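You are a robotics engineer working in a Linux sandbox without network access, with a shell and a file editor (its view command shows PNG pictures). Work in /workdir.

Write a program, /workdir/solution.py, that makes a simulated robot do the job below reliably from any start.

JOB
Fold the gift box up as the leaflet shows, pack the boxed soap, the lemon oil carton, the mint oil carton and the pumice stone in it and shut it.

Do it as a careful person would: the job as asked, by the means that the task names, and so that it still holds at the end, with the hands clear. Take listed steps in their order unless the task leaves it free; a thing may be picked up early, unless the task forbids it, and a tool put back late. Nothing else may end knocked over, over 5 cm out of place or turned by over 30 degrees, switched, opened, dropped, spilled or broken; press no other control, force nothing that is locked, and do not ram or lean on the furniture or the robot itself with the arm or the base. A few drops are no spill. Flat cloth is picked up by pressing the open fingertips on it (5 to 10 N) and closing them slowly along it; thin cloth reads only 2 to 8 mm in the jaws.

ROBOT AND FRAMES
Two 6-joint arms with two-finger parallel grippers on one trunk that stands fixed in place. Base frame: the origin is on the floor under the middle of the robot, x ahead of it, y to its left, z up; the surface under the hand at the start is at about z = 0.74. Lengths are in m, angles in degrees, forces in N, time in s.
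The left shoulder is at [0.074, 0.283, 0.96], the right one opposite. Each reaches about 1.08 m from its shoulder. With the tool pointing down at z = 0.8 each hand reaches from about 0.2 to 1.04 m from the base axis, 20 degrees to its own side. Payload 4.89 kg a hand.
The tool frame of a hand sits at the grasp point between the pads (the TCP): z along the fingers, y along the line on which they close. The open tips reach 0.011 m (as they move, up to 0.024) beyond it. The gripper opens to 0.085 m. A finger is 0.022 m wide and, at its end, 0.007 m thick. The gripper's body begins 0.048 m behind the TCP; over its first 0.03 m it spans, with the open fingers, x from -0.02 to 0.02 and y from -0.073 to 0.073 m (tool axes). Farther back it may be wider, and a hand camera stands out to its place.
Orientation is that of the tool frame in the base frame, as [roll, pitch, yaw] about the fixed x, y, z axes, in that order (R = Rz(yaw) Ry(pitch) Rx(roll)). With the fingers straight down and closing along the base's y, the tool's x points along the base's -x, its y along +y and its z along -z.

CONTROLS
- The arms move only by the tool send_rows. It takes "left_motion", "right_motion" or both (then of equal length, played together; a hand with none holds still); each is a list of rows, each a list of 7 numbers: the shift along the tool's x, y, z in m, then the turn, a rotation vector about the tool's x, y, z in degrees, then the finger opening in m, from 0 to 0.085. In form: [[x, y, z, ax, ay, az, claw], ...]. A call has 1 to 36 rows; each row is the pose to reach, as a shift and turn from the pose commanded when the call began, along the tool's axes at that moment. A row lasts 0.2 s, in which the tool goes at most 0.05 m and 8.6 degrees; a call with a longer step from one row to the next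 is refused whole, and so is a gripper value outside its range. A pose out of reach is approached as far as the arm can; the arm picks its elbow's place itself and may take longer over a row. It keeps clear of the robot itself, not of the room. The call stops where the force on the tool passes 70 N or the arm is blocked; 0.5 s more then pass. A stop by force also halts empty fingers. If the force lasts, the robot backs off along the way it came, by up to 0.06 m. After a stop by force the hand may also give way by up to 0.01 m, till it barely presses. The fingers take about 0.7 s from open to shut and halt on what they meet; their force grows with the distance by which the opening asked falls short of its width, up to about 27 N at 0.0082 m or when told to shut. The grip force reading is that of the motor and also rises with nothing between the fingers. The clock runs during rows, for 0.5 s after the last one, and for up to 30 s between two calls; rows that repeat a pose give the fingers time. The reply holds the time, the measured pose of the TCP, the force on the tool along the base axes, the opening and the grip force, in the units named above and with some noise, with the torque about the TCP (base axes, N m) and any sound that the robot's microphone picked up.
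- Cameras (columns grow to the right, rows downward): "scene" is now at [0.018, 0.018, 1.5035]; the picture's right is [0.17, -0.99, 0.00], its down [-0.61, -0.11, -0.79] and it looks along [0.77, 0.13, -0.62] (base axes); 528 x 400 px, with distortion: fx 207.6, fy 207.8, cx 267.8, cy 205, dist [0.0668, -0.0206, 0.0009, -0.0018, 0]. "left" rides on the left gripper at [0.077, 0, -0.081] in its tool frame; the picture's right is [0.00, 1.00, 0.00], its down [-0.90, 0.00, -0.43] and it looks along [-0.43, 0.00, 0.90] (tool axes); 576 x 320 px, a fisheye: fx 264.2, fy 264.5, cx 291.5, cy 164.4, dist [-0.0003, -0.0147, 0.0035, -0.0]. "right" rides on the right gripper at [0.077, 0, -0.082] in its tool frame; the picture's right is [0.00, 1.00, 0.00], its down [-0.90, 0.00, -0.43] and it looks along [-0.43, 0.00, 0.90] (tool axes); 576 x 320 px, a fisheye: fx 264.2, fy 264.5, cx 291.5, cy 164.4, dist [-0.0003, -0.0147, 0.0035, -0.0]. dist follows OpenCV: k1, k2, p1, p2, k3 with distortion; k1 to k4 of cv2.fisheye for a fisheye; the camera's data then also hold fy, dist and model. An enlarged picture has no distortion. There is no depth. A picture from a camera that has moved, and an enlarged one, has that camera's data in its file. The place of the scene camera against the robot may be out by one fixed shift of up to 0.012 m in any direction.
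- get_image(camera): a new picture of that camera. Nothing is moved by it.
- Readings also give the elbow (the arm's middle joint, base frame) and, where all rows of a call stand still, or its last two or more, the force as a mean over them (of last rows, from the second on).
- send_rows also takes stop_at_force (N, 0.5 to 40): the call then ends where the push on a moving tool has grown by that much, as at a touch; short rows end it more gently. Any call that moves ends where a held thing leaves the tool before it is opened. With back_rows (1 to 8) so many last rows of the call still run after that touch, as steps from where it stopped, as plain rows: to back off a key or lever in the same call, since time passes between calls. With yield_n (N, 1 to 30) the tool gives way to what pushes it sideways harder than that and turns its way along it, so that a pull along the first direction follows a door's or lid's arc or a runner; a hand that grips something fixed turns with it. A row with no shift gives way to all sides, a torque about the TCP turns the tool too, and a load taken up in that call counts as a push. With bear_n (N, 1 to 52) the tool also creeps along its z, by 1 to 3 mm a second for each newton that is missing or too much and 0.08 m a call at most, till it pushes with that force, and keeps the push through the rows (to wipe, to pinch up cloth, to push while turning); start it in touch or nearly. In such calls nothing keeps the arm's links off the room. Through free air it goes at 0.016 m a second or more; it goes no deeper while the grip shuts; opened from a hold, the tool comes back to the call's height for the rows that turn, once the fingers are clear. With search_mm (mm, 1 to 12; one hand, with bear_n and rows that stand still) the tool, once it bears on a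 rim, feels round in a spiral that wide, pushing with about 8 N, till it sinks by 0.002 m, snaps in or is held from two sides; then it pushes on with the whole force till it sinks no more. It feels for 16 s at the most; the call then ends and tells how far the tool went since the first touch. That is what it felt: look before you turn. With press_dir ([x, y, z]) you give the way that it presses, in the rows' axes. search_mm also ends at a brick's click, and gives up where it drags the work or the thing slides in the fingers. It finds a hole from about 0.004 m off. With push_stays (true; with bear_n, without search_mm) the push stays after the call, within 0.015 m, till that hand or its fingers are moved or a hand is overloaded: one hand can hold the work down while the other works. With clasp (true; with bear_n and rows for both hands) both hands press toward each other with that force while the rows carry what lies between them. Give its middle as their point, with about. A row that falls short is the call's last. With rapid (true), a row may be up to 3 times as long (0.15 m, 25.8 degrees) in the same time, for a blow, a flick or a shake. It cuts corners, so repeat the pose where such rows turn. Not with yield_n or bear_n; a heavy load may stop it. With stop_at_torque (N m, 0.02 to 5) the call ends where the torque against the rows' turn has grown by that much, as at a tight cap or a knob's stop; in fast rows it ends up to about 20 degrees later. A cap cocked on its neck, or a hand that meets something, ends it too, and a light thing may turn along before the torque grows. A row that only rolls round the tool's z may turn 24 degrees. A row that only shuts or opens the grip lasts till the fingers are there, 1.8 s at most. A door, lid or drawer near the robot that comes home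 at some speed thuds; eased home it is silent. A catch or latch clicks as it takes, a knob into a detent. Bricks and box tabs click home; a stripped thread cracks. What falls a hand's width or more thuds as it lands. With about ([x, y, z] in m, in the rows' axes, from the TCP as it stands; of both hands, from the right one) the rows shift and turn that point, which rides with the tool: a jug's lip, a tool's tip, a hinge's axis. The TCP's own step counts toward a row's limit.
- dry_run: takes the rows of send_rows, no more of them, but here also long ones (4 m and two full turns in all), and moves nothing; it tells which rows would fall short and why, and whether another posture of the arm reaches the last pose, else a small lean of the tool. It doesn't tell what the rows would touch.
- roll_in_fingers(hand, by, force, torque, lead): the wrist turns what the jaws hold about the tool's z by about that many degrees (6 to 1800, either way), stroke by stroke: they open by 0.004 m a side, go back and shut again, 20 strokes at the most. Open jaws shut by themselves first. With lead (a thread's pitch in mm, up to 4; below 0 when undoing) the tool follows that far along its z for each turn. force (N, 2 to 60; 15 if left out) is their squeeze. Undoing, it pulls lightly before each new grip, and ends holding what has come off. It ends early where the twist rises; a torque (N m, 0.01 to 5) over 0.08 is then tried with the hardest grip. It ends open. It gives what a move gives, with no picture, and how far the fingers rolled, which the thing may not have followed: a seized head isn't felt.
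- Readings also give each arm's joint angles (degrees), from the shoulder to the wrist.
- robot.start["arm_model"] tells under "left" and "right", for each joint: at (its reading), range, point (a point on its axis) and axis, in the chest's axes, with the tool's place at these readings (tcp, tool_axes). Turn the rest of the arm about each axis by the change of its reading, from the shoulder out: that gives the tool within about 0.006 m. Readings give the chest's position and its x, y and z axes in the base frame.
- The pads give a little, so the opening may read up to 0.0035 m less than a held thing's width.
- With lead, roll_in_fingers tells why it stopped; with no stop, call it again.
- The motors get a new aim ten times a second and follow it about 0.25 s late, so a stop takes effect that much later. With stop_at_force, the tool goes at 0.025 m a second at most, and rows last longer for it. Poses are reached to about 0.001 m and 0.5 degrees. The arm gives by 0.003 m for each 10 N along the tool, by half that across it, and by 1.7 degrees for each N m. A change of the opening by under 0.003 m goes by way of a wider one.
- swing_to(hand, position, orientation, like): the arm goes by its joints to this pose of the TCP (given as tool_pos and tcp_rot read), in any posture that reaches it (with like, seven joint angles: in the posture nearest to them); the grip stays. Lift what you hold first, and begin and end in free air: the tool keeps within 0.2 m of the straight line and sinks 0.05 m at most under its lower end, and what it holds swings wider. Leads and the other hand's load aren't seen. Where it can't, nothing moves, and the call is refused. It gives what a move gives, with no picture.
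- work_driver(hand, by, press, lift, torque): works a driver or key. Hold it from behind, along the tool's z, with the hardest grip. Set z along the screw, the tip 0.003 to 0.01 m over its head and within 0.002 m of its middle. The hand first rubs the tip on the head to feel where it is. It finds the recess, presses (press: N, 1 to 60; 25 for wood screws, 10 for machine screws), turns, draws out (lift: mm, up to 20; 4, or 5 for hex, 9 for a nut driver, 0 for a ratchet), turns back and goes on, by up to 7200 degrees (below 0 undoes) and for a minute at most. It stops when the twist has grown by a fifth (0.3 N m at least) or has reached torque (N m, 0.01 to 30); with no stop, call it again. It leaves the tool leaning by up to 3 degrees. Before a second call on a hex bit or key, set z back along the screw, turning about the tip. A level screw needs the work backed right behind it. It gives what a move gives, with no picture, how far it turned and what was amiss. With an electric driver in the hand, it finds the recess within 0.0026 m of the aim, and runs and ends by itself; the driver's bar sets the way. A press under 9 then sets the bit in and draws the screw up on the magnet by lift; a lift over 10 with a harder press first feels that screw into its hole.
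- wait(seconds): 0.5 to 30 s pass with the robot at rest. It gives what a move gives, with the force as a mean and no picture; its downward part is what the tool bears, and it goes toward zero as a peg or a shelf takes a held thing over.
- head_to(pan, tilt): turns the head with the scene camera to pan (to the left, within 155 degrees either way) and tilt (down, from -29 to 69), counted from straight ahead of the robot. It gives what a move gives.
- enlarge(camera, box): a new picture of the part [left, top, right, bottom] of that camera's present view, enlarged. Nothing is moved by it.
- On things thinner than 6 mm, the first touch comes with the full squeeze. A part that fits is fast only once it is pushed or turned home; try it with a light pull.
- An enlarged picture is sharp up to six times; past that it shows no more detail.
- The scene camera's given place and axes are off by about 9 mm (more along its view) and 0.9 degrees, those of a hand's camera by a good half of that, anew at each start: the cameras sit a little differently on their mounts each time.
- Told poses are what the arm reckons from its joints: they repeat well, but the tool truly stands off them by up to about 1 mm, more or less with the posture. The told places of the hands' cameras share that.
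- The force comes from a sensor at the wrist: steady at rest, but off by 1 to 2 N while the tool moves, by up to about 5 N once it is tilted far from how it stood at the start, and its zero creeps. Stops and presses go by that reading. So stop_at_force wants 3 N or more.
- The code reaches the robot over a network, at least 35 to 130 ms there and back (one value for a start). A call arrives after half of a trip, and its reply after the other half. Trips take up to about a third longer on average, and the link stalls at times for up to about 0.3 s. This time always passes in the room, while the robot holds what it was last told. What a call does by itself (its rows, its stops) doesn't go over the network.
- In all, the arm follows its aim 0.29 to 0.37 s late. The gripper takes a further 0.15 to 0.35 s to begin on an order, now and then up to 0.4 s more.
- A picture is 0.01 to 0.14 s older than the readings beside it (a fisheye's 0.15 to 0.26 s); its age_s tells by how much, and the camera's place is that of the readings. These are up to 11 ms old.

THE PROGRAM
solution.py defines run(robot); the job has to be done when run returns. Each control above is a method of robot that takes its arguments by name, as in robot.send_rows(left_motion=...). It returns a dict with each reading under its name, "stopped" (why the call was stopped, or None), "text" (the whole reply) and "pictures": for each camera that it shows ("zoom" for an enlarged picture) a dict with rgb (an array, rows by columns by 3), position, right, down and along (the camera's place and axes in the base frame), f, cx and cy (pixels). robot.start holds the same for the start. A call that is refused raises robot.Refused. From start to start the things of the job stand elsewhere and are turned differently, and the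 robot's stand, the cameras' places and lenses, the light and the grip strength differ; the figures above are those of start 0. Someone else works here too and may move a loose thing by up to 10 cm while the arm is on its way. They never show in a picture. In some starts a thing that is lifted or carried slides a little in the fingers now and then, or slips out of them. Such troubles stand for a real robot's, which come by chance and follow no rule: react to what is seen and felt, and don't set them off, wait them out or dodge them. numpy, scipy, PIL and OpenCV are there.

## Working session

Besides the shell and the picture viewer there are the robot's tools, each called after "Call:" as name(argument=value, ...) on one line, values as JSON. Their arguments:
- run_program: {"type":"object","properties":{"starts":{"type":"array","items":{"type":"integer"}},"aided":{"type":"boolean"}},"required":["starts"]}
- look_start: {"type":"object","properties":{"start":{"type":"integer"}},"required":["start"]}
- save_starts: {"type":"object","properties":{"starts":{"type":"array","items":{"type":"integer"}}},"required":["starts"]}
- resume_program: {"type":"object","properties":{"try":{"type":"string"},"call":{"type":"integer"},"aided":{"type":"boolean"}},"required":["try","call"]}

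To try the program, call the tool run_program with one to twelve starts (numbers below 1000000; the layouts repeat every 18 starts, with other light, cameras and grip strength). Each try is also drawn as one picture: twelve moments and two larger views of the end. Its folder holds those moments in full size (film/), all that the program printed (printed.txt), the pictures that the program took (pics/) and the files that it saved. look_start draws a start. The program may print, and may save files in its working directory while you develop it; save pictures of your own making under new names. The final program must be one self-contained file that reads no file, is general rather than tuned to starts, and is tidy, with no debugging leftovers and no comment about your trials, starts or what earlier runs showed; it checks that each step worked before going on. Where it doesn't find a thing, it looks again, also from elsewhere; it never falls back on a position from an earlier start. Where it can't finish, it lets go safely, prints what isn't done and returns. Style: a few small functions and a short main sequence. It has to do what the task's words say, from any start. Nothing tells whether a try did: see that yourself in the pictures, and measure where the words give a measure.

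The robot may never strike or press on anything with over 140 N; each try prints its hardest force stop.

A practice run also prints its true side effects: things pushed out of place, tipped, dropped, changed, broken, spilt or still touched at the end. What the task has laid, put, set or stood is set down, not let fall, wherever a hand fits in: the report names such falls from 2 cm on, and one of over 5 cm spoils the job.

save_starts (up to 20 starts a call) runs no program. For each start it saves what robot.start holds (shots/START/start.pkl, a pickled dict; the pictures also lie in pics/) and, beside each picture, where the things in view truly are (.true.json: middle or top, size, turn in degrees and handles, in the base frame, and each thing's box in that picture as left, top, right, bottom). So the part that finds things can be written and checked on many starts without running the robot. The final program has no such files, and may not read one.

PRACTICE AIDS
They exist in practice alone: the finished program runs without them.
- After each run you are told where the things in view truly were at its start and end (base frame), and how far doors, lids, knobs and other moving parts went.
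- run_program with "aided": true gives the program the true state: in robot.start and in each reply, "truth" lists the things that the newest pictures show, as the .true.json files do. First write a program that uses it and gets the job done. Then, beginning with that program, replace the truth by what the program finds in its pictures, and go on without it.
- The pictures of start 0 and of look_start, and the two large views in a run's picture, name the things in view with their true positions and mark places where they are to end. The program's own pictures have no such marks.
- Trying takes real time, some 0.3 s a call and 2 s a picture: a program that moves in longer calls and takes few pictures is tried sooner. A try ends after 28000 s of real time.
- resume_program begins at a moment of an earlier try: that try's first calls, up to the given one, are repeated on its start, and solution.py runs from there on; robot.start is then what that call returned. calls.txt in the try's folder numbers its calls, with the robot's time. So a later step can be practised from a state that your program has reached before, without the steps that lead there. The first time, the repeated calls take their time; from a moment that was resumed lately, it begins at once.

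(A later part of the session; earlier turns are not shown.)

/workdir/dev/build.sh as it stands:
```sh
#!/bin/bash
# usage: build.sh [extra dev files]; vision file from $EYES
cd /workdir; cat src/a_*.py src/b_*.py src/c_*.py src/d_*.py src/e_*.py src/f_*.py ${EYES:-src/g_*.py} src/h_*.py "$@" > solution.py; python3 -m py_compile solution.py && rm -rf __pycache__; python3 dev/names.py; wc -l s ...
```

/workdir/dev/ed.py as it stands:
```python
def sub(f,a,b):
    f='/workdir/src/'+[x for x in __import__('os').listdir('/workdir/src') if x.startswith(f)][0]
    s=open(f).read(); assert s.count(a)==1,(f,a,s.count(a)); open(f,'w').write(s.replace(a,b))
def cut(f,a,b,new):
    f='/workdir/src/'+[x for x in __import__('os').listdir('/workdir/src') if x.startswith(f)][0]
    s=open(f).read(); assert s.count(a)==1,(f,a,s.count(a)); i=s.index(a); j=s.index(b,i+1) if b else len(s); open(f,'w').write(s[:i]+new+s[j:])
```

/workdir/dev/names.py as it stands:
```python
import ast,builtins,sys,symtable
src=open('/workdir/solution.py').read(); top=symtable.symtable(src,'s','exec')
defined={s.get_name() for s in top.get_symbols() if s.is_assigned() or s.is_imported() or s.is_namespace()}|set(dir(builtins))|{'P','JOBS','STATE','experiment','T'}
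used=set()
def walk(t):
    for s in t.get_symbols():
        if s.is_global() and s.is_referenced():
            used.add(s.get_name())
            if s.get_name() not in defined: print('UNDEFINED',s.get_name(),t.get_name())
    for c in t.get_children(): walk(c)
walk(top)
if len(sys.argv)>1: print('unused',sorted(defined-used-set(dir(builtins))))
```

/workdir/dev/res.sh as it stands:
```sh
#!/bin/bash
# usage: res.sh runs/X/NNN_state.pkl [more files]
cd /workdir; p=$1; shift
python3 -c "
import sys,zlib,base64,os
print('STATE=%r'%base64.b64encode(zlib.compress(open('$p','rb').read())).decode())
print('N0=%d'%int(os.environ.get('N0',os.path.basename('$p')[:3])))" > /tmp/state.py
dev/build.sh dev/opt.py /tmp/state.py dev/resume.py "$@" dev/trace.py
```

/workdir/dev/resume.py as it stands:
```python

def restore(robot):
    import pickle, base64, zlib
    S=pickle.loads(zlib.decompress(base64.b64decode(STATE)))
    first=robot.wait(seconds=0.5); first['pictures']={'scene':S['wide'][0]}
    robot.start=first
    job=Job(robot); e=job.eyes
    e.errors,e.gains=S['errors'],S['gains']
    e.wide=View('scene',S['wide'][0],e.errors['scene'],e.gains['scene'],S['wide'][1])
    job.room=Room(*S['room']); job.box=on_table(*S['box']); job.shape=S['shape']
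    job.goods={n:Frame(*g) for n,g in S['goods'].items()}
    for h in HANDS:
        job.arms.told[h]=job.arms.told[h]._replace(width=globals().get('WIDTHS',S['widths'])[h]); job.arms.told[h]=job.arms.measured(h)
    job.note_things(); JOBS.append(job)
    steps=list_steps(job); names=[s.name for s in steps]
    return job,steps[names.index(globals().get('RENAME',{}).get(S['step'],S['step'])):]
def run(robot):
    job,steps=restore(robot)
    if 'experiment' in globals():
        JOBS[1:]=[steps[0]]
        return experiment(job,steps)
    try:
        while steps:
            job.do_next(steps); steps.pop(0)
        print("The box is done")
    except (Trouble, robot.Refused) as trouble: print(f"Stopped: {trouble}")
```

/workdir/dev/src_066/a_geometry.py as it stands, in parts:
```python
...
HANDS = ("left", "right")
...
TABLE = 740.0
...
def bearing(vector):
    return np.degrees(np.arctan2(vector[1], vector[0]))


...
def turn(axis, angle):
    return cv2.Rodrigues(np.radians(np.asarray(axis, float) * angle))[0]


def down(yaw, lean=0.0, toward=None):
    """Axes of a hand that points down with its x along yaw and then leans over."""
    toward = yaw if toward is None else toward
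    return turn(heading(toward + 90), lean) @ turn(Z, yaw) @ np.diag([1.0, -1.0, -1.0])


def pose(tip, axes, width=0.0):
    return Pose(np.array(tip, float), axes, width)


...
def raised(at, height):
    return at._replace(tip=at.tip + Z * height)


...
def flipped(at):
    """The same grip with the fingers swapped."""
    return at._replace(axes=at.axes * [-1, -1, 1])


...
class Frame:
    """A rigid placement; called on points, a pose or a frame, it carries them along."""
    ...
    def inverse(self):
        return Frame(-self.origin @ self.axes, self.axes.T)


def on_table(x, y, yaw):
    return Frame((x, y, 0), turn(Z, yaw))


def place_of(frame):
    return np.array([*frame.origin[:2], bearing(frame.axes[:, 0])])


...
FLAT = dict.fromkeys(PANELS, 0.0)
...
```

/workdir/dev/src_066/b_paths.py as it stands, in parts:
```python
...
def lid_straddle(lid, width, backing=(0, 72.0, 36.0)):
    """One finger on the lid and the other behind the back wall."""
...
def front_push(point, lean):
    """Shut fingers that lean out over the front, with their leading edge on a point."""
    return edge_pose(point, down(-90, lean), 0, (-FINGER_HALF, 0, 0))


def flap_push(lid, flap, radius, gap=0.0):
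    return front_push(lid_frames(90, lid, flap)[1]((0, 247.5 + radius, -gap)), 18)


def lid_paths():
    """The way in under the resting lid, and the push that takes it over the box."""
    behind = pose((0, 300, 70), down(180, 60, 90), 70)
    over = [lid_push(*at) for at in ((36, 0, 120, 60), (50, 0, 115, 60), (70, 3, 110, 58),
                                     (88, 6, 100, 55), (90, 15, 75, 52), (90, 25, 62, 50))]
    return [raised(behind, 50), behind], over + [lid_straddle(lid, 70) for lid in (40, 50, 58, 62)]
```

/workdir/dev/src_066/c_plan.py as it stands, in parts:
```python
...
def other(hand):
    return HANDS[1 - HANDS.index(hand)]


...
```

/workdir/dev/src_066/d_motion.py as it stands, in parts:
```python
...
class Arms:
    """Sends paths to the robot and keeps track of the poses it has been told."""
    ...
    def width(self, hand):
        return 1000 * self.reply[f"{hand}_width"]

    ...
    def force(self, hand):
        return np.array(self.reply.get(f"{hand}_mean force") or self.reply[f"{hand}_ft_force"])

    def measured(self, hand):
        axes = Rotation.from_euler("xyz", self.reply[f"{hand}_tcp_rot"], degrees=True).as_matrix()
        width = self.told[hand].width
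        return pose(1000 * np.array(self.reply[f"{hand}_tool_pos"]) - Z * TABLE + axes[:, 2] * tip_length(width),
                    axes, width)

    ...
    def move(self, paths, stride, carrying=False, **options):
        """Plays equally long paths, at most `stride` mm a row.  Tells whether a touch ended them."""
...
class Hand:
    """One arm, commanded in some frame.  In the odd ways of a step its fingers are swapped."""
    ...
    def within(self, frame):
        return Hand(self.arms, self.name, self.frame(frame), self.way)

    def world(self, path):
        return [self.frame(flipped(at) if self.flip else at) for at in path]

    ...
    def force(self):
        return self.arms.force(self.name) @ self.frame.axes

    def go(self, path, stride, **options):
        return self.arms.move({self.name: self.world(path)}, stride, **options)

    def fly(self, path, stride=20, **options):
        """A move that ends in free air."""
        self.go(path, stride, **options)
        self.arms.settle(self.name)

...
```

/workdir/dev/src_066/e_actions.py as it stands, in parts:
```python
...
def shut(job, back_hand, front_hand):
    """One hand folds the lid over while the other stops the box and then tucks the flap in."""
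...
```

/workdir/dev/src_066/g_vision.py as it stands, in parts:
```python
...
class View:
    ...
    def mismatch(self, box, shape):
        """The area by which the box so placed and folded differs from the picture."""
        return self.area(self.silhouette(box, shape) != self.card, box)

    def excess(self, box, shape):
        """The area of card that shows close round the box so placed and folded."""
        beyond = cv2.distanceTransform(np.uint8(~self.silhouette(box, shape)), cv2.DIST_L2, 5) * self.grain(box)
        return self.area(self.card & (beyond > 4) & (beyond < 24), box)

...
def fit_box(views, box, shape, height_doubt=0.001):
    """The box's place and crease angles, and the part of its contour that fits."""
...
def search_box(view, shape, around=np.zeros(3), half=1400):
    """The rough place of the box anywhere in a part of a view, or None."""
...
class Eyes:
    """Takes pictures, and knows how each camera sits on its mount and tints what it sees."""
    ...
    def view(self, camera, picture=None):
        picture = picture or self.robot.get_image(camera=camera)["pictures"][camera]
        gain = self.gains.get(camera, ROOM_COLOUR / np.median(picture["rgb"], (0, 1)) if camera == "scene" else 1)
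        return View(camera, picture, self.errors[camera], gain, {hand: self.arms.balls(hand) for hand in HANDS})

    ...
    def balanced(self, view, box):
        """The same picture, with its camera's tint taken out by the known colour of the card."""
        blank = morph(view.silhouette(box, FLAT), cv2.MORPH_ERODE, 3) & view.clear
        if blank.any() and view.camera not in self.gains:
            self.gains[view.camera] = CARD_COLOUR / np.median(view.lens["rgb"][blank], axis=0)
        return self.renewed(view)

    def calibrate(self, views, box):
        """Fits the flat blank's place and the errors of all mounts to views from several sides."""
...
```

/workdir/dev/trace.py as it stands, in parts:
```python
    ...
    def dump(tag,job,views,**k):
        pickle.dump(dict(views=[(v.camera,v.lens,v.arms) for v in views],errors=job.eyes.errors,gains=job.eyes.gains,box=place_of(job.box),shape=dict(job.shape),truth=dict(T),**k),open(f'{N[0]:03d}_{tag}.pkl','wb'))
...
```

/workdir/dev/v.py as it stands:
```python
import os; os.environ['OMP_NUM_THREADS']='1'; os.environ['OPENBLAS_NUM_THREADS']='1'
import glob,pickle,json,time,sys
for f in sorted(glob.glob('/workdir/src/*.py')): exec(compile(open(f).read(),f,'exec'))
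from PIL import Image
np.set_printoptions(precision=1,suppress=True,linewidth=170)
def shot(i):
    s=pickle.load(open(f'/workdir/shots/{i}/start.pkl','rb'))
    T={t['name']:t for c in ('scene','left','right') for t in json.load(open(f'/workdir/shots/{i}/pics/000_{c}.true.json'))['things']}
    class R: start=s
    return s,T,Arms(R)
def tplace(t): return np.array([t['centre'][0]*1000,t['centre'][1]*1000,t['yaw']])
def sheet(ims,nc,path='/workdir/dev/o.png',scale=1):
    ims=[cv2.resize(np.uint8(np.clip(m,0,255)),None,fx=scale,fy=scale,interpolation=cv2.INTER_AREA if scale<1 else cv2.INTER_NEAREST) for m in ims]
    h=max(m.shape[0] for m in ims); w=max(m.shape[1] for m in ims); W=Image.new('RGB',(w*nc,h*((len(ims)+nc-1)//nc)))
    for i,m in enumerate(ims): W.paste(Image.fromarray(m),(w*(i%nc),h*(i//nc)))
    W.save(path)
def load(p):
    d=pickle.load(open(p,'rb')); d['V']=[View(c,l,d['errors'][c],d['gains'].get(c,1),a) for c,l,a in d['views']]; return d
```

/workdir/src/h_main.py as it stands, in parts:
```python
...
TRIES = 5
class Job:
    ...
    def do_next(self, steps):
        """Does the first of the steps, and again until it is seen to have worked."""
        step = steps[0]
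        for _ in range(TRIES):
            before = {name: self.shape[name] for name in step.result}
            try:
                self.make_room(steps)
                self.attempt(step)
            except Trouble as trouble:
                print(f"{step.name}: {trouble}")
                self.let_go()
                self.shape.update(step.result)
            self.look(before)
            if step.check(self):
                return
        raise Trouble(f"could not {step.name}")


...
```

```bash
cd /workdir && cat > dev/x_shut.py <<'EOF'


def run(robot):
    log = open('log.txt', 'w')
    first = robot.wait(seconds=0.5); robot.start = first
    pic = robot.get_image(camera='scene')
    T = {t['name']: t for t in pic['truth']}
    tp = lambda t: np.array([t['centre'][0] * 1000, t['centre'][1] * 1000, t['yaw']])
    true = on_table(*tp(T['gift box']))
    f = lambda a: ' '.join('%.1f' % x for x in a)
    class Proxy:
        start, Refused = first, robot.Refused
        def wait(self, **a): return self.tell(robot.wait(**a), 'wait')
        def send_rows(self, **a): return self.tell(robot.send_rows(**a), 'rows')
        def tell(self, r, what):
            now = {t['name']: t for t in r.get('truth', [])}
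            T.update(now); old = arms.reply; arms.reply = r
            B = on_table(*tp(T['gift box']))
            print(what, '%.0f' % r['t'], *[f"{x[0]} {f(box.inverse()(arms.measured(x).tip))} w{arms.width(x):.0f} F {f(arms.force(x) @ box.axes)} |" for x in HANDS],
                  (r['stopped'] or '')[:50], r.get('heard') or '',
                  *[f"{n}={now['gift box ' + m]['now']:.0f}" for n, m in (('back', 'back wall'), ('lid', 'lid'), ('flap', 'lid flap'), ('lw', 'left lid wing'), ('rw', 'right lid wing')) if 'gift box ' + m in now],
                  'box', f(box.inverse()(B.origin)[:2]), '%.1f' % (place_of(B)[2] - place_of(box)[2]),
                  *[f"{n[:4]} {f(B.inverse()(np.array(now[n]['centre']) * 1000 - Z * TABLE))}" for n in ('boxed soap', 'pumice stone') if n in now], file=log, flush=True)
            arms.reply = old
            return r
    arms = Arms(Proxy())
    back = max(HANDS, key=arms.width); front = other(back)
    def frame_of(hand, at):
        m = arms.measured(hand); best = []
        for flip in (0, 1):
            a = flipped(at) if flip else at
            R = m.axes @ a.axes.T
            best.append((np.linalg.norm(R - true.axes), flip, R))
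        _, flip, R = min(best, key=lambda b: b[0])
        return flip, m.tip
    fb, pb = frame_of(back, lid_paths()[0][0]); ff, pf = frame_of(front, raised(front_push((0, -100, 38), 35), 55))
    lb, lf = lid_paths()[0][0].tip, raised(front_push((0, -100, 38), 35), 55).tip
    yaw = bearing(pb - pf) - 90
    origin = (pb + pf) / 2 - turn(Z, yaw) @ (lb + lf) / 2
    box = on_table(*origin[:2], yaw)
    print('believed', f(place_of(box)), 'true', f(tp(T['gift box'])), 'z', origin[2], back, fb, ff, file=log, flush=True)
    class J: pass
    job = J(); job.arms, job.box, job.confirm = arms, box, lambda: None
    Hand.travel = lambda self, at, **k: None
    shut(job, Hand(arms, back, box, fb), Hand(arms, front, box, ff))
    arms.wait(3)
    log.close(); print(open('log.txt').read()[-600:])
EOF
dev/build.sh dev/x_shut.py
```

```text
1876 solution.py
```

Call:
resume_program(try="067_start97", call=350, aided=true)

```text
start 97: the program ran to its end; ended at 985 s after 23 calls; force stops 0; side effects: none; picture: runs/068_start97/film.png
truly, at the start (base frame, m): gift box middle [0.78, 0.178, 0.741], turned -94.0 degrees; boxed soap middle [0.907, -0.15, 0.762], turned -122.0 degrees; gift box inside top [0.782, 0.178, 0.743], turned -94.0 degrees; lemon oil carton middle [0.814, -0.082, 0.764], turned -42.0 degrees; mint oil carton middle [0.758, -0.158, 0.764], turned -31.0 degrees; pumice stone middle [0.842, -0.238, 0.76], turned -46.0 degrees; gift box inner wall middle [0.638, 0.187, 0.741], turned to 0.0 degrees (shut 90.0, open 0.0); gift box wall top middle [0.663, 0.186, 0.741], turned to -0.0 degrees (shut 90.0, open 0.0); gift box front wall middle [0.687, 0.184, 0.741], turned to -0.0 degrees (shut 90.0, open 0.0); gift box left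 front ear middle [0.693, 0.297, 0.741], turned to -0.0 degrees (shut 90.0, open 0.0); gift box right front ear middle [0.678, 0.071, 0.741], turned to -0.0 degrees (shut 90.0, open 0.0); goods board middle [0.829, -0.154, 0.744], turned -126.0 degrees; gift box left side middle [0.788, 0.291, 0.741], turned to 0.0 degrees (shut 90.0, open 0.0); gift box right side middle [0.773, 0.065, 0.741], turned to 0.0 degrees (shut 90.0, open 0.0); gift box back wall middle [0.874, 0.172, 0.741], turned to -0.0 degrees (shut 90.0, open 0.0)
truly, at the end (base frame, m): gift box middle [0.749, 0.116, 0.741], turned 30.0 degrees; boxed soap middle [0.727, 0.08, 0.756], turned -150.0 degrees; gift box inside top [0.748, 0.118, 0.743], turned 30.0 degrees; lemon oil carton middle [0.695, 0.128, 0.758], turned -150.0 degrees; mint oil carton middle [0.765, 0.171, 0.758], turned -150.0 degrees; pumice stone middle [0.796, 0.123, 0.754], turned -151.0 degrees; gift box wall top middle [0.784, 0.057, 0.785], turned to 82.2 degrees (shut 90.0, open 0.0); gift box front wall middle [0.785, 0.054, 0.763], turned to 89.4 degrees (shut 90.0, open 0.0); gift box lid flap middle [0.779, 0.064, 0.769], turned to 86.9 degrees (shut 90.0, open 0.0); gift box inner wall middle [0.782, 0.061, 0.764], turned to 96.7 degrees (shut 90.0, open 0.0); gift box left front ear middle [0.728, 0.025, 0.763], turned to 89.5 degrees (shut 90.0, open 0.0); gift box right front ear middle [0.839, 0.09, 0.763], turned to 89.5 degrees (shut 90.0, open 0.0); gift box back wall middle [0.713, 0.179, 0.763], turned to 86.9 degrees (shut 90.0, open 0.0); gift box lid middle [0.746, 0.123, 0.785], turned to 92.4 degrees (shut 90.0, open 0.0); gift box left back ear middle [0.657, 0.142, 0.763], turned to 89.3 degrees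 (shut 90.0, open 0.0); gift box right back ear middle [0.773, 0.209, 0.763], turned to 89.3 degrees (shut 90.0, open 0.0)
truly, parts that move: gift box inner wall turns from 90 (shut) to 0 (open) degrees: 0 at the start, 0 to 110.4 on the way, 96.7 at the end; gift box wall top turns from 90 (shut) to 0 (open) degrees: -0 at the start, -0 to 97.6 on the way, 82.2 at the end; gift box front wall turns from 90 (shut) to 0 (open) degrees: -0 at the start, -0 to 91.4 on the way, 89.4 at the end; gift box left front ear turns from 90 (shut) to 0 (open) degrees: -0 at the start, -28.4 to 147.9 on the way, 89.5 at the end; gift box right front ear turns from 90 (shut) to 0 (open) degrees: -0 at the start, -25.8 to 145 on the way, 89.5 at the end; gift box left side turns from 90 (shut) to 0 (open) degrees: 0 at the start, 0 to 146.7 on the way, 89.4 at the end; gift box right side turns from 90 (shut) to 0 (open) degrees: 0 at the start, 0 to 145.3 on the way, 89.7 at the end; gift box back wall turns from 90 (shut) to 0 (open) degrees: -0 at the start, -0.2 to 90.6 on the way, 86.9 at the end
lw=87 box 0.4 -10.0 -0.3 boxe -37.1 -20.2 16.0 pumi 44.2 -17.4 14.0
wait 978 l -0.1 34.6 41.5 w62 F 0.6 -0.6 2.1 | r 0.1 -107.6 71.0 w0 F -0.3 -0.4 -0.9 |   back=87 lid=92 flap=87 lw=87 box 0.4 -10.0 -0.3 boxe -37.1 -20.2 16.0 pumi 44.2 -17.4 14.0
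rows 982 l -0.0 72.3 116.7 w72 F -0.2 -0.6 -0.6 | r 0.0 -107.7 71.0 w0 F 0.3 -0.5 -0.8 |   back=87 lid=92 flap=87 box 0.4 -10.0 -0.3 boxe -37.1 -20.2 16.0 pumi 44.2 -17.4 14.0
wait 985 l -0.0 72.8 119.6 w72 F -0.1 -0.4 -0.3 | r 0.0 -107.7 71.0 w0 F 0.1 -0.5 -0.8 |   back=87 lid=92 flap=87 box 0.4 -10.0 -0.3 boxe -37.1 -20.2 16.0 pumi 44.2 -17.4 14.0
```

```bash
cd /workdir && cp dev/final_066.py solution.py && cat runs/068_start97/log.txt | cut -c1-200
```

```text
believed 743.6 124.5 30.3 true 745.0 123.0 30.0 z 0.6105166346899438 left 0 0
rows 940 l -0.0 300.2 120.7 w71 F 0.7 0.8 -2.3 | r 0.3 -83.0 31.4 w0 F 0.3 -1.0 -2.0 |   lid=-0 flap=50 box 1.0 -1.1 0.7 boxe -38.3 -19.0 16.0 pumi 43.6 -16.8 14.0
rows 942 l -0.5 300.8 70.5 w71 F 0.9 0.6 -1.9 | r -0.1 -82.9 31.3 w0 F 0.2 -0.4 -1.9 |   lid=-0 flap=50 box 0.1 -0.6 -0.3 boxe -37.1 -20.2 16.0 pumi 44.7 -16.6 14.0
rows 950 l 0.3 71.8 79.5 w71 F 1.4 2.1 0.0 | r -0.2 -83.0 31.4 w0 F 0.4 -0.5 -2.1 |   back=91 lid=20 rw=86 box 0.1 -0.6 0.7 boxe -37.4 -19.5 16.0 pumi 44.4 -17.3 14.0
rows 952 l 0.0 44.2 56.1 w71 F 1.3 1.2 0.6 | r -0.2 -83.5 31.7 w0 F 0.8 -1.8 -1.8 |   back=91 lid=60 flap=50 box 1.0 -1.1 -0.3 boxe -37.9 -19.7 16.0 pumi 43.3 -16.9 14.0
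rows 954 l -0.2 44.1 56.0 w71 F 0.3 0.1 -0.5 | r -0.1 -120.6 124.8 w0 F 0.2 -0.3 -1.4 |   back=91 lid=60 flap=50 lw=87 rw=87 box 0.4 -2.0 -0.3 boxe -37.9 -19.7 16.0 pumi 43.8 -16.1 14.0
rows 956 l -0.5 36.6 56.3 w71 F 1.1 1.1 -0.2 | r -0.1 -120.5 124.8 w0 F -0.1 -0.2 -1.3 |   back=91 lid=60 flap=50 lw=87 rw=87 box 0.5 -7.8 -0.3 boxe -37.9 -19.7 16.0 pumi 43.3 -16.9 14.0
rows 957 l -0.5 36.8 56.2 w71 F 1.2 0.3 -0.2 | r -0.3 -91.6 125.9 w0 F -0.0 -0.7 -0.6 |   back=91 lid=60 flap=50 lw=87 rw=87 box 0.5 -7.8 -0.3 boxe -37.9 -19.7 16.0 pumi 43.3 -16.9 14.0
rows 962 l -0.3 37.8 56.3 w72 F 1.2 3.9 -1.1 | r 0.3 -69.9 84.1 w0 F -0.8 -5.2 0.7 |   back=86 lid=67 flap=94 lw=87 rw=87 box 0.5 -7.8 -0.3 boxe -37.9 -19.7 16.0 pumi 43.8 -16.1 14.0
rows 963 l 0.4 38.4 56.0 w69 F 1.2 2.6 -0.5 | r 0.0 -72.0 79.6 w0 F 1.2 -2.9 0.6 | stopped in row 4 (left hand): the held thing left   back=84 lid=71 flap=92 lw=87 rw=87 box 0.9 -9.2 -0.3 boxe -37.9 -
rows 964 l -0.1 37.3 53.8 w69 F 1.0 3.6 1.2 | r -0.5 -72.0 73.6 w0 F 1.2 -3.9 -0.9 |   back=84 lid=72 flap=97 box 0.5 -7.8 -0.3 boxe -37.6 -21.0 16.0 pumi 44.2 -17.4 14.0
rows 967 l -0.1 37.9 51.5 w64 F -0.7 4.5 2.4 | r -0.3 -74.0 62.9 w0 F 0.8 -4.2 -0.4 |   back=87 lid=76 flap=100 box 1.0 -6.9 -0.3 boxe -38.4 -20.5 16.0 pumi 43.7 -18.3 14.0
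rows 968 l 0.1 38.8 49.5 w60 F -1.1 4.0 -0.2 | r -0.0 -76.6 55.9 w0 F 1.1 -4.0 -0.8 | stopped in row 5 (left hand): the held thing left   back=87 lid=79 flap=96 box 0.5 -7.8 -0.3 boxe -37.1 -20.2 16.0
rows 970 l 0.8 37.5 47.9 w61 F 0.1 7.0 2.2 | r -0.0 -76.0 53.1 w0 F 0.3 -5.5 -0.7 |   back=90 lid=76 flap=101 box 0.7 -5.6 -0.3 boxe -37.6 -21.0 16.0 pumi 44.2 -17.4 14.0
rows 972 l 0.7 36.4 47.0 w60 F 0.1 4.6 3.5 | r -0.2 -76.6 47.4 w0 F 0.8 -5.3 -0.6 |   back=91 lid=79 flap=104 box 1.0 -6.9 -0.3 boxe -38.4 -20.5 16.0 pumi 44.2 -17.4 14.0
rows 972 l 1.0 35.8 47.7 w61 F 0.3 5.0 6.0 | r -0.3 -76.5 46.4 w0 F 0.8 -5.4 -0.2 |   back=91 lid=80 flap=105 box 1.0 -6.9 -0.3 boxe -38.4 -20.5 16.0 pumi 44.2 -17.4 14.0
rows 974 l 0.5 35.1 46.0 w64 F -0.5 1.6 1.6 | r 0.1 -92.9 61.6 w0 F -0.3 -0.1 -0.7 | stopped in row 2 (left hand): the held thing left   back=87 lid=84 flap=92 box 0.5 -7.8 -0.3 boxe -37.6 -21.0 16.0 
rows 974 l 0.5 35.3 46.3 w61 F 0.2 1.0 0.7 | r -0.1 -107.6 71.0 w0 F 0.3 -0.1 -1.4 |   back=86 lid=85 flap=90 lw=87 box 0.4 -10.0 -0.3 boxe -37.1 -20.2 16.0 pumi 44.2 -17.4 14.0
rows 976 l -0.0 34.6 41.6 w61 F 0.1 0.4 2.3 | r -0.0 -107.6 71.0 w0 F -0.1 -0.3 -0.7 |   back=87 lid=92 flap=87 lw=87 box 0.4 -10.0 -0.3 boxe -37.1 -20.2 16.0 pumi 44.2 -17.4 14.0
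wait 978 l -0.1 34.6 41.5 w62 F 0.6 -0.6 2.1 | r 0.1 -107.6 71.0 w0 F -0.3 -0.4 -0.9 |   back=87 lid=92 flap=87 lw=87 box 0.4 -10.0 -0.3 boxe -37.1 -20.2 16.0 pumi 44.2 -17.4 14.0
rows 982 l -0.0 72.3 116.7 w72 F -0.2 -0.6 -0.6 | r 0.0 -107.7 71.0 w0 F 0.3 -0.5 -0.8 |   back=87 lid=92 flap=87 box 0.4 -10.0 -0.3 boxe -37.1 -20.2 16.0 pumi 44.2 -17.4 14.0
wait 985 l -0.0 72.8 119.6 w72 F -0.1 -0.4 -0.3 | r 0.0 -107.7 71.0 w0 F 0.1 -0.5 -0.8 |   back=87 lid=92 flap=87 box 0.4 -10.0 -0.3 boxe -37.1 -20.2 16.0 pumi 44.2 -17.4 14.0
```

```bash
cd /workdir; ls -l --time-style=full-iso runs/068_start97 | cut -c30-; grep -n "^class View" -A62 src/g_vision.py; grep -n "^class Eyes" -A75 src/g_vision.py; ls runs/067_start97/pics | grep png | head -12 | tr '\n' ' '; cat runs/067_start97/pics/421_zoom.json; cat runs/067_start97/pics/420_right.json
```

```text
907 1970-01-01 00:00:00.000000000 +0000 calls.txt
096 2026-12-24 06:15:17.193309514 +0000 film
761 1970-01-01 00:00:00.000000000 +0000 film.png
907 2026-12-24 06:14:16.971025949 +0000 log.txt
096 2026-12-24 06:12:35.129692418 +0000 pics
601 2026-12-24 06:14:16.971025949 +0000 printed.txt
100 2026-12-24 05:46:07.523194770 +0000 solution.py
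56:class View:
57-    """A picture with its camera's place, balanced in colour, and the parts of it that the arms hide."""
58-
59-    def __init__(self, camera, picture, error, gain, arms):
60-        self.camera, self.lens, self.arms = camera, picture, arms
61-        axes = np.column_stack([picture[axis] for axis in ("right", "down", "along")])
62-        self.told = Frame(1000 * np.array(picture["position"]) - Z * TABLE, Rotation.from_matrix(axes).as_matrix())
63-        self.place = self.told(mount(error))
64-        self.rgb = cv2.GaussianBlur(np.float32(picture["rgb"] * gain), (0, 0), 0.7)
65-        self.clear = self.unhidden()
66-        self.card = morph(is_card(self.rgb) & self.clear, cv2.MORPH_CLOSE, 2)
67-
68-    def project(self, points):
69-        x, y, z = np.moveaxis(self.place.inverse()(points), -1, 0)
70-        lens, off_axis = self.lens, np.hypot(x, y) + 1e-9
71-        if lens.get("model") == "fisheye":
72-            angle = np.arctan2(off_axis, z)
73-            scale = angle * np.polyval([*lens["dist"][::-1], 1], np.minimum(angle, 1.5) ** 2) / off_axis
74-            x, y = x * scale, y * scale
75-        else:
76-            x, y = x / np.maximum(z, 1), y / np.maximum(z, 1)
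77-            if "dist" in lens:
78-                k1, k2, p1, p2, k3 = lens["dist"]
79-                square = np.minimum(x * x + y * y, 3)
80-                scale = np.polyval([k3, k2, k1, 1], square) + 2 * p1 * y + 2 * p2 * x
81-                x, y = x * scale + p2 * square, y * scale + p1 * square
82-        return np.stack([lens["cx"] + lens["f"] * x, lens["cy"] + lens.get("fy", lens["f"]) * y], axis=-1)
83-
84-    def fill(self, polygons):
85-        """A mask of polygons in space."""
86-        mask = np.zeros(self.rgb.shape[:2], np.uint8)
87-        for polygon in polygons:
88-            cv2.fillPoly(mask, [np.int32(np.clip(self.project(polygon), -5000, 5000) * 8)], 1, shift=3)
89-        return mask > 0
90-
91-    def unhidden(self):
92-        def ring(centre, radius):
93-            first = unit(np.cross(centre - self.place.origin, self.place.axes[:, 0]))
94-            second = unit(np.cross(centre - self.place.origin, first))
95-            return [centre + radius * (first * cos(angle) + second * sin(angle)) for angle in range(0, 360, 20)]
96-        rings = []
97-        for hand, balls in self.arms.items():
98-            radii = BALL_RADII[:4] + 3 if hand == self.camera else BALL_RADII + 14
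99-            rings += [ring(centre, radius) for centre, radius in zip(balls, radii)
100-                      if self.place.inverse()(centre)[2] > radius]
101-        clear = ~self.fill(rings) & morph(ndimage.binary_fill_holes(self.lens["rgb"].max(-1) > 6), cv2.MORPH_ERODE, 3)
102-        return cv2.erode(np.uint8(clear), disc(2), borderValue=0) > 0
103-
104-    def plan_view(self, centre, half, step):
105-        """The picture laid on the level plane through `centre`: its colours, clear parts and points."""
106-        offsets = np.arange(-half, half, step)
107-        points = centre + np.stack([*np.meshgrid(offsets, offsets), np.zeros((len(offsets),) * 2)], axis=-1)
108-        pixels = np.float32(self.project(points))
109-        return (cv2.remap(self.rgb, pixels, None, cv2.INTER_LINEAR),
110-                cv2.remap(np.uint8(self.clear), pixels, None, cv2.INTER_NEAREST) > 0, points)
111-
112-    def faces(self, box, shape):
113-        """For each panel, the outline of the face that is turned to the camera, on the flat blank."""
114-        frames, eye = fold(shape), box.inverse()(self.place.origin)
115-        return {name: outline + Z * CARD * (frames[name].inverse()(eye)[2] > 0) for name, outline in OUTLINES.items()}
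116-
117-    def silhouette(self, box, shape):
118-        frames = fold(shape)
329:class Eyes:
330-    """Takes pictures, and knows how each camera sits on its mount and tints what it sees."""
331-
332-    def __init__(self, robot, arms):
333-        self.robot, self.arms = robot, arms
334-        self.errors = dict.fromkeys(("scene", *HANDS), np.zeros(6))
335-        self.gains, self.wide = {}, None
336-        self.head = 1000 * np.array(robot.start["pictures"]["scene"]["position"]) - Z * TABLE
337-
338-    def view(self, camera, picture=None):
339-        picture = picture or self.robot.get_image(camera=camera)["pictures"][camera]
340-        gain = self.gains.get(camera, ROOM_COLOUR / np.median(picture["rgb"], (0, 1)) if camera == "scene" else 1)
341-        return View(camera, picture, self.errors[camera], gain, {hand: self.arms.balls(hand) for hand in HANDS})
342-
343-    def renewed(self, view):
344-        """The same picture, with what has been learnt of its camera since."""
345-        return View(view.camera, view.lens, self.errors[view.camera], self.gains.get(view.camera, 1), view.arms)
346-
347-    def overview(self):
348-        self.wide = self.view("scene")
349-        return self.wide
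350-
351-    def close_up(self, points):
352-        """An enlarged picture from the scene camera that takes these points in."""
353-        pixels, size = self.wide.project(points), np.array(self.wide.rgb.shape[1::-1])
354-        half = size * min(0.5, max((np.ptp(pixels, axis=0) + 22) / size) / 2)
355-        middle = np.clip((pixels.min(0) + pixels.max(0)) / 2, half, size - half)
356-        reply = self.robot.enlarge(camera="scene", box=[int(edge) for edge in (*middle - half, *middle + half)])
357-        return self.view("scene", reply["pictures"]["zoom"])
358-
359-    def balanced(self, view, box):
360-        """The same picture, with its camera's tint taken out by the known colour of the card."""
361-        blank = morph(view.silhouette(box, FLAT), cv2.MORPH_ERODE, 3) & view.clear
362-        if blank.any() and view.camera not in self.gains:
363-            self.gains[view.camera] = CARD_COLOUR / np.median(view.lens["rgb"][blank], axis=0)
364-        return self.renewed(view)
365-
366-    def calibrate(self, views, box):
367-        """Fits the flat blank's place and the errors of all mounts to views from several sides."""
368-        def model(values):
369-            self.errors = dict(zip(self.errors, values[3:].reshape(-1, 6)))
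370-            for view in views:
371-                view.place = view.told(mount(self.errors[view.camera]))
372-            return on_table(*values[:3]), FLAT
373-        spreads = [60, 60, 5] + [9, 9, 12, 0.9, 0.9, 0.9] + [5, 5, 6, 0.5, 0.5, 0.5] * 2
374-        values, fitting = fit_card(views, model, [*place_of(box), *np.zeros(18)], spreads,
375-                                   (30, 20, 12, 8, 4, 2, 1, 1, 1))
376-        return model(values)[0], fitting
000_left.png 000_right.png 000_scene.png 004_scene.png 005_zoom.png 006_zoom.png 009_left.png 014_left.png 015_right.png 018_zoom.png 041_left.png 042_right.png {"position": [0.0244, 0.0012, 1.5152], "right": [0.0115, -0.9999, 0.0], "down": [-0.5306, -0.0061, -0.8476], "along": [0.8475, 0.0098, -0.5306], "f": 1184.1, "cx": 504.6, "cy": -72.5, "age_s": 0.043}{"position": [0.6528, -0.2874, 1.0737], "right": [-0.9759, 0.2181, 0.0051], "down": [0.1619, 0.7087, 0.6867], "along": [0.1462, 0.671, -0.7269], "f": 264.2, "cx": 291.5, "cy": 164.4, "fy": 264.5, "dist": [-0.0003, -0.0147, 0.0035, -0.0], "model": "fisheye", "age_s": 0.199}
```

```bash
cd /workdir && cat > dev/t97.py <<'EOF'
exec(open('/workdir/dev/v.py').read())
D = 'runs/067_start97/pics/'
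def pic(n):
    p = json.load(open(D + n + '.json')); p['rgb'] = np.array(Image.open(D + n + '.png').convert('RGB')); return p
class A:
    def balls(self, hand): return np.zeros((0, 3))
class R: start = {'pictures': {'scene': pic('000_scene')}}
eyes = Eyes(R, A())
wide = eyes.view('scene', pic('004_scene'))
box = search_box(wide, FLAT); eyes.balanced(wide, box)
views = [eyes.view('scene', pic('005_zoom'))] + [eyes.balanced(eyes.view(n.split('_')[1], pic(n)), box) for n in ('009_left', '014_left', '015_right')]
box, fitting = eyes.calibrate(views, box)
print(place_of(box), fitting, eyes.errors)
pickle.dump((eyes.errors, eyes.gains), open('dev/cal97.pkl', 'wb'))
opened_ = {**FLAT, **{n: 89 for n in FLAT if 'ear' in n or 'side' in n}, 'front': 89, 'rim': 86, 'inner': 93, 'back': 39, 'left wing': 87, 'right wing': 87, 'flap': 50}
closed = {"back": 88, "lid": 92, "flap": 86}
def look(names, box, before):
    V = [eyes.view('scene' if 'zoom' in n else n.split('_')[1], pic(n)) for n in names]
    sh = {**opened_, **closed}
    shapes = [{**sh, **{name: angle + part * (sh[name] - angle) for name, angle in before.items()}} for part in (1, 0.5, 0.25, 0)]
    fits = [fit_box(V, box, s) for s in shapes]
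    for i, (b, s, fit) in enumerate(fits):
        print('  ', place_of(b), {k: round(s[k]) for k in closed}, 'fit %.2f' % fit, 'score', round(sum(v.mismatch(b, s) for v in V) + 100 * i), 'excess', [round(v.excess(b, s)) for v in V])
b0 = on_table(743.6, 124.5, 30.3)
print('ajar'); look(['421_zoom', '419_left', '420_right'], b0, {k: opened_[k] for k in closed})
print('sprung, before = open'); look(['447_zoom', '445_left', '446_right'], on_table(749, 116, 30), {k: opened_[k] for k in closed})
print('sprung, before = ajar'); look(['447_zoom', '445_left', '446_right'], on_table(749, 116, 30), {'back': 86, 'lid': 80, 'flap': 86})
EOF
time python3 dev/t97.py
```

```text
[779.7 177.9 -93.9] 0.9470827679782904 {'scene': array([ 5.6,  2.4,  4.2,  0. ,  0.3, -0.5]), 'left': array([  1.1,   1.7, -13.4,  -0.7,  -0.2,   0.7]), 'right': array([ 4.5, -2.3, -8. ,  0.1,  0.3, -0.2])}
ajar
   [746.2 119.2  30.1] {'back': 85, 'lid': 93, 'flap': 86} fit 0.87 score 47665 excess [896, 2555, 552]
   [746.5 118.7  30.1] {'back': 64, 'lid': 46, 'flap': 68} fit 0.55 score 85285 excess [382, 0, 661]
   [746.2 119.3  30. ] {'back': 52, 'lid': 22, 'flap': 59} fit 0.47 score 90698 excess [935, 0, 654]
   [746.4 119.2  30. ] {'back': 44, 'lid': 0, 'flap': 50} fit 0.56 score 96680 excess [922, 2556, 561]
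sprung, before = open
   [749.9 112.6  30.2] {'back': 88, 'lid': 92, 'flap': 86} fit 0.64 score 97718 excess [3598, 5243, 3406]
   [749.5 112.8  30. ] {'back': 56, 'lid': 45, 'flap': 67} fit 0.88 score 63233 excess [2, 1170, 30]
   [750.  112.8  30.1] {'back': 51, 'lid': 25, 'flap': 58} fit 0.57 score 84965 excess [1907, 4307, 1248]
   [750.  112.6  30.2] {'back': 44, 'lid': 0, 'flap': 50} fit 0.48 score 111370 excess [1526, 5364, 1884]
sprung, before = ajar
   [749.9 112.6  30.2] {'back': 88, 'lid': 92, 'flap': 86} fit 0.64 score 97718 excess [3598, 5243, 3406]
   [750.1 112.2  30.1] {'back': 88, 'lid': 84, 'flap': 86} fit 0.66 score 99999 excess [3622, 6565, 3386]
   [750.  112.4  30.1] {'back': 88, 'lid': 83, 'flap': 86} fit 0.66 score 99990 excess [3602, 6585, 3386]
   [750.  112.4  30.1] {'back': 89, 'lid': 82, 'flap': 86} fit 0.65 score 100080 excess [3597, 6614, 3379]
real	0m6.802s
user	0m6.311s
sys	0m0.377s
```

```bash
cd /workdir && sed -i 's/Hand(arms, front, box, ff))/Hand(arms, front, box(on_table(0, OFF, 0)), ff))/; s/log.close(); print(open(.log.txt.).read()\[-600:\])/log.close()/' dev/x_shut.py && echo 'OFF=-2.5' > /tmp/off.py && dev/build.sh /tmp/off.py dev/x_shut.py
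```

```text
1877 solution.py
```

Call:
resume_program(try="067_start97", call=350, aided=true)

```text
start 97: the program ran to its end; ended at 981 s after 21 calls; force stops 0; side effects: none; picture: runs/069_start97/film.png
truly, at the start (base frame, m): gift box middle [0.78, 0.178, 0.741], turned -94.0 degrees; boxed soap middle [0.907, -0.15, 0.762], turned -122.0 degrees; gift box inside top [0.782, 0.178, 0.743], turned -94.0 degrees; lemon oil carton middle [0.814, -0.082, 0.764], turned -42.0 degrees; mint oil carton middle [0.758, -0.158, 0.764], turned -31.0 degrees; pumice stone middle [0.842, -0.238, 0.76], turned -46.0 degrees; gift box inner wall middle [0.638, 0.187, 0.741], turned to 0.0 degrees (shut 90.0, open 0.0); gift box wall top middle [0.663, 0.186, 0.741], turned to -0.0 degrees (shut 90.0, open 0.0); gift box front wall middle [0.687, 0.184, 0.741], turned to -0.0 degrees (shut 90.0, open 0.0); gift box left front ear middle [0.693, 0.297, 0.741], turned to -0.0 degrees (shut 90.0, open 0.0); gift box right front ear middle [0.678, 0.071, 0.741], turned to -0.0 degrees (shut 90.0, open 0.0); goods board middle [0.829, -0.154, 0.744], turned -126.0 degrees; gift box left side middle [0.788, 0.291, 0.741], turned to 0.0 degrees (shut 90.0, open 0.0); gift box right side middle [0.773, 0.065, 0.741], turned to 0.0 degrees (shut 90.0, open 0.0); gift box back wall middle [0.874, 0.172, 0.741], turned to -0.0 degrees (shut 90.0, open 0.0)
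truly, at the end (base frame, m): gift box middle [0.749, 0.117, 0.741], turned 30.0 degrees; boxed soap middle [0.727, 0.08, 0.756], turned -149.0 degrees; gift box inside top [0.748, 0.118, 0.743], turned 30.0 degrees; lemon oil carton middle [0.696, 0.127, 0.758], turned -150.0 degrees; mint oil carton middle [0.765, 0.17, 0.758], turned -150.0 degrees; pumice stone middle [0.796, 0.124, 0.754], turned -151.0 degrees; gift box wall top middle [0.784, 0.057, 0.785], turned to 82.2 degrees (shut 90.0, open 0.0); gift box front wall middle [0.786, 0.055, 0.763], turned to 89.4 degrees (shut 90.0, open 0.0); gift box lid flap middle [0.78, 0.065, 0.77], turned to 87.2 degrees (shut 90.0, open 0.0); gift box inner wall middle [0.782, 0.061, 0.764], turned to 96.7 degrees (shut 90.0, open 0.0); gift box back wall middle [0.713, 0.179, 0.763], turned to 86.9 degrees (shut 90.0, open 0.0); gift box lid middle [0.746, 0.123, 0.786], turned to 92.1 degrees (shut 90.0, open 0.0); gift box left back ear middle [0.657, 0.142, 0.763], turned to 89.3 degrees (shut 90.0, open 0.0); gift box right back ear middle [0.773, 0.21, 0.763], turned to 89.3 degrees (shut 90.0, open 0.0); gift box left lid wing middle [0.671, 0.076, 0.77], turned to 87.4 degrees (shut 90.0, open 0.0); gift box right lid wing middle [0.823, 0.164, 0.77], turned to 87.4 degrees (shut 90.0, open 0.0)
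truly, parts that move: gift box inner wall turns from 90 (shut) to 0 (open) degrees: 0 at the start, 0 to 96.8 on the way, 96.7 at the end; gift box wall top turns from 90 (shut) to 0 (open) degrees: -0 at the start, -0 to 82.2 on the way, 82.2 at the end; gift box front wall turns from 90 (shut) to 0 (open) degrees: -0 at the start, -0 to 89.4 on the way, 89.4 at the end; gift box left front ear turns from 90 (shut) to 0 (open) degrees: -0 at the start, -0 to -0 on the way, -0 at the end; gift box right front ear turns from 90 (shut) to 0 (open) degrees: -0 at the start, -0 to -0 on the way, -0 at the end; gift box left side turns from 90 (shut) to 0 (open) degrees: 0 at the start, 0 to 89.5 on the way, 89.4 at the end; gift box right side turns from 90 (shut) to 0 (open) degrees: 0 at the start, 0 to 89.7 on the way, 89.7 at the end; gift box back wall turns from 90 (shut) to 0 (open) degrees: -0 at the start, -0 to 90.6 on the way, 86.9 at the end
```

```bash
cd /workdir && cp dev/final_066.py solution.py; tail -n +7 $(ls -d runs/*_start97 | tail -1)/log.txt | sed 's/boxe.*//; s/stopped in row/STOP/; s/: the held thing left//; s/lw=.. //; s/rw=.. //'
```

```text
rows 955 l 0.2 36.7 55.6 w71 F 0.6 1.0 0.0 | r 0.6 -122.5 125.1 w0 F 0.2 -0.4 -1.0 |   back=91 lid=60 flap=50 box 0.9 -9.2 -0.3 
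rows 956 l 0.1 36.8 55.5 w71 F 0.4 0.5 -0.1 | r -0.2 -94.2 126.5 w0 F 0.1 -0.6 -0.9 |   back=91 lid=60 flap=50 box 0.9 -9.2 -0.3 
rows 961 l -0.1 37.0 55.6 w72 F 0.7 2.7 0.1 | r 0.1 -72.4 82.4 w0 F -0.3 -4.9 0.4 |   back=83 lid=69 flap=92 box 0.9 -9.2 -0.3 
rows 963 l 0.2 37.2 54.2 w67 F -1.7 4.4 1.9 | r 0.8 -74.7 74.1 w0 F 1.1 -4.5 -0.4 |   back=84 lid=73 flap=92 box 0.9 -9.2 -0.3 
rows 964 l 0.3 38.1 52.2 w64 F 0.4 4.1 -0.3 | r 0.6 -77.2 70.2 w0 F 0.7 -3.0 0.0 | STOP 4 (left hand)   back=85 lid=75 flap=87 box 0.9 -9.2 -0.3 
rows 965 l 0.2 36.6 50.4 w65 F 1.0 3.8 0.4 | r 0.0 -76.0 63.3 w0 F -0.0 -4.8 -0.2 |   back=85 lid=77 flap=96 box 0.9 -9.2 -0.3 
rows 967 l 0.2 37.3 48.3 w62 F 0.3 3.4 1.0 | r -0.1 -77.6 52.6 w0 F 1.2 -4.3 -0.6 |   back=86 lid=81 flap=96 box 0.9 -9.2 -0.3 
rows 968 l 0.2 36.3 46.6 w62 F 1.2 3.9 1.3 | r -0.1 -78.7 46.8 w0 F -0.2 -4.2 -0.5 |   back=86 lid=83 flap=95 box 1.4 -8.3 -0.3 
rows 970 l 0.1 37.4 46.7 w55 F 0.1 7.6 3.6 | r -0.6 -80.0 46.3 w0 F -0.2 -7.5 -0.7 |   back=90 lid=83 flap=98 box 1.4 -8.3 -0.3 
rows 971 l 0.1 34.8 45.1 w62 F 1.1 1.1 2.0 | r -0.6 -108.1 70.0 w0 F -0.1 0.1 -0.8 |   back=86 lid=86 flap=90 box 0.9 -9.2 -0.3 
rows 972 l 0.0 33.9 41.9 w62 F -0.3 0.6 2.2 | r -0.5 -108.2 69.9 w0 F 0.2 -0.2 -0.8 |   back=87 lid=92 flap=87 box 0.9 -9.2 -0.3 
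wait 975 l 0.1 34.0 41.8 w62 F -0.3 -0.4 1.7 | r -0.5 -108.1 69.9 w0 F 0.0 -0.2 -0.8 |   back=87 lid=92 flap=87 box 0.9 -9.2 -0.3 
rows 978 l 0.0 72.0 117.7 w72 F 0.1 -0.6 -0.4 | r -0.5 -108.1 69.9 w0 F -0.3 -0.4 -1.1 |   back=87 lid=92 flap=87 box 0.9 -9.2 -0.3 
wait 981 l -0.0 72.3 120.4 w72 F 0.0 -0.5 -0.6 | r -0.5 -108.1 69.9 w0 F -0.3 -0.3 -1.0 |   back=87 lid=92 flap=87 box 0.9 -9.2 -0.3 
```

```bash
cd /workdir && python3 - <<'EOF'
exec(open('/workdir/dev/ed.py').read())
sub('h', '''        step = steps[0]
        for _ in range(TRIES):
            before = {name: self.shape[name] for name in step.result}
            try:''', '''        step = steps[0]
        before = {name: self.shape[name] for name in step.result}
        for _ in range(TRIES):
            try:''')
EOF
python3 - <<'EOF'
exec(open('/workdir/dev/v.py').read())
for p in sorted(glob.glob('runs/065_start25/*_state.pkl')):
    S = pickle.load(open(p, 'rb'))
    if S['step'] == 'shut the box': break
print(p, S['box'], {k: round(v) for k, v in S['shape'].items()})
D = 'runs/067_start97/pics/'
lens = json.load(open(D + '004_scene.json')); lens['rgb'] = np.array(Image.open(D + '004_scene.png').convert('RGB'))
S['errors'], S['gains'] = pickle.load(open('dev/cal97.pkl', 'rb'))
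old = on_table(*S['box']); S['box'] = np.array([743.6, 124.5, 30.3]); new = on_table(*S['box'])
S['goods'] = {n: (lambda g: (g.origin, g.axes))(new(old.inverse()(Frame(*g)))) for n, g in S['goods'].items()}
S['wide'] = (lens, {}); S['widths'] = {'left': 70, 'right': 0}
pickle.dump(S, open('dev/350_state.pkl', 'wb'))
EOF
cat > dev/x_ajar.py <<'EOF'


_shut, _calls = shut, []
def shut(job, back_hand, front_hand):
    _calls.append(1)
    if len(_calls) > 1:
        return _shut(job, back_hand, front_hand)
    approach, over = lid_paths()
    stop = front_push((0, -74, 38), 35)
    aside = front_push((0, -100, 38), 35)
    front_hand.fly([aside, stop])
    back_hand.fly(approach[1:])
    back_hand.go(over, 8)
    front_hand.fly([aside, pose((0, -120, 125), down(-90, 18))])
    back_hand, front_hand = (hand.within(on_table(0, -7, 0)) for hand in (back_hand, front_hand))
    back_hand.go([lid_straddle(62, 70)], 2)
    front_hand.fly([flap_push(60, 35, 29, 20)])
    front_hand.go([flap_push(*at) for at in ((60, 45, 29), (60, 60, 27), (60, 75, 25), (61, 90, 23), (62, 108, 21))], 3)
    for lid, radius, width in ((66, 21, 67), (71, 21, 64), (75, 20, 64)):
        job.arms.move({front_hand.name: front_hand.world([flap_push(lid, 108, radius)] * 2),
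                       back_hand.name: back_hand.world([lid_straddle(lid + 1, width)] * 2)}, 3)
    front_hand.fly([pose((0, -100, 70), down(-90, 18))])
    back_hand.fly([pose((0, 80, 120), lid_straddle(90, 61).axes, 70)], 10)
EOF
dev/res.sh dev/350_state.pkl dev/x_ajar.py
```

```text
runs/065_start25/325_state.pkl [703.7 145.4  29. ] {'floor': 0, 'front': 89, 'rim': 86, 'inner': 93, 'back': 37, 'lid': 0, 'flap': 51, 'left side': 90, 'left front ear': 87, 'left back ear': 84, 'left wing': 86, 'right side': 89, 'right front ear': 87, 'right back ear': 84, 'right wing': 85}
1967 solution.py
```

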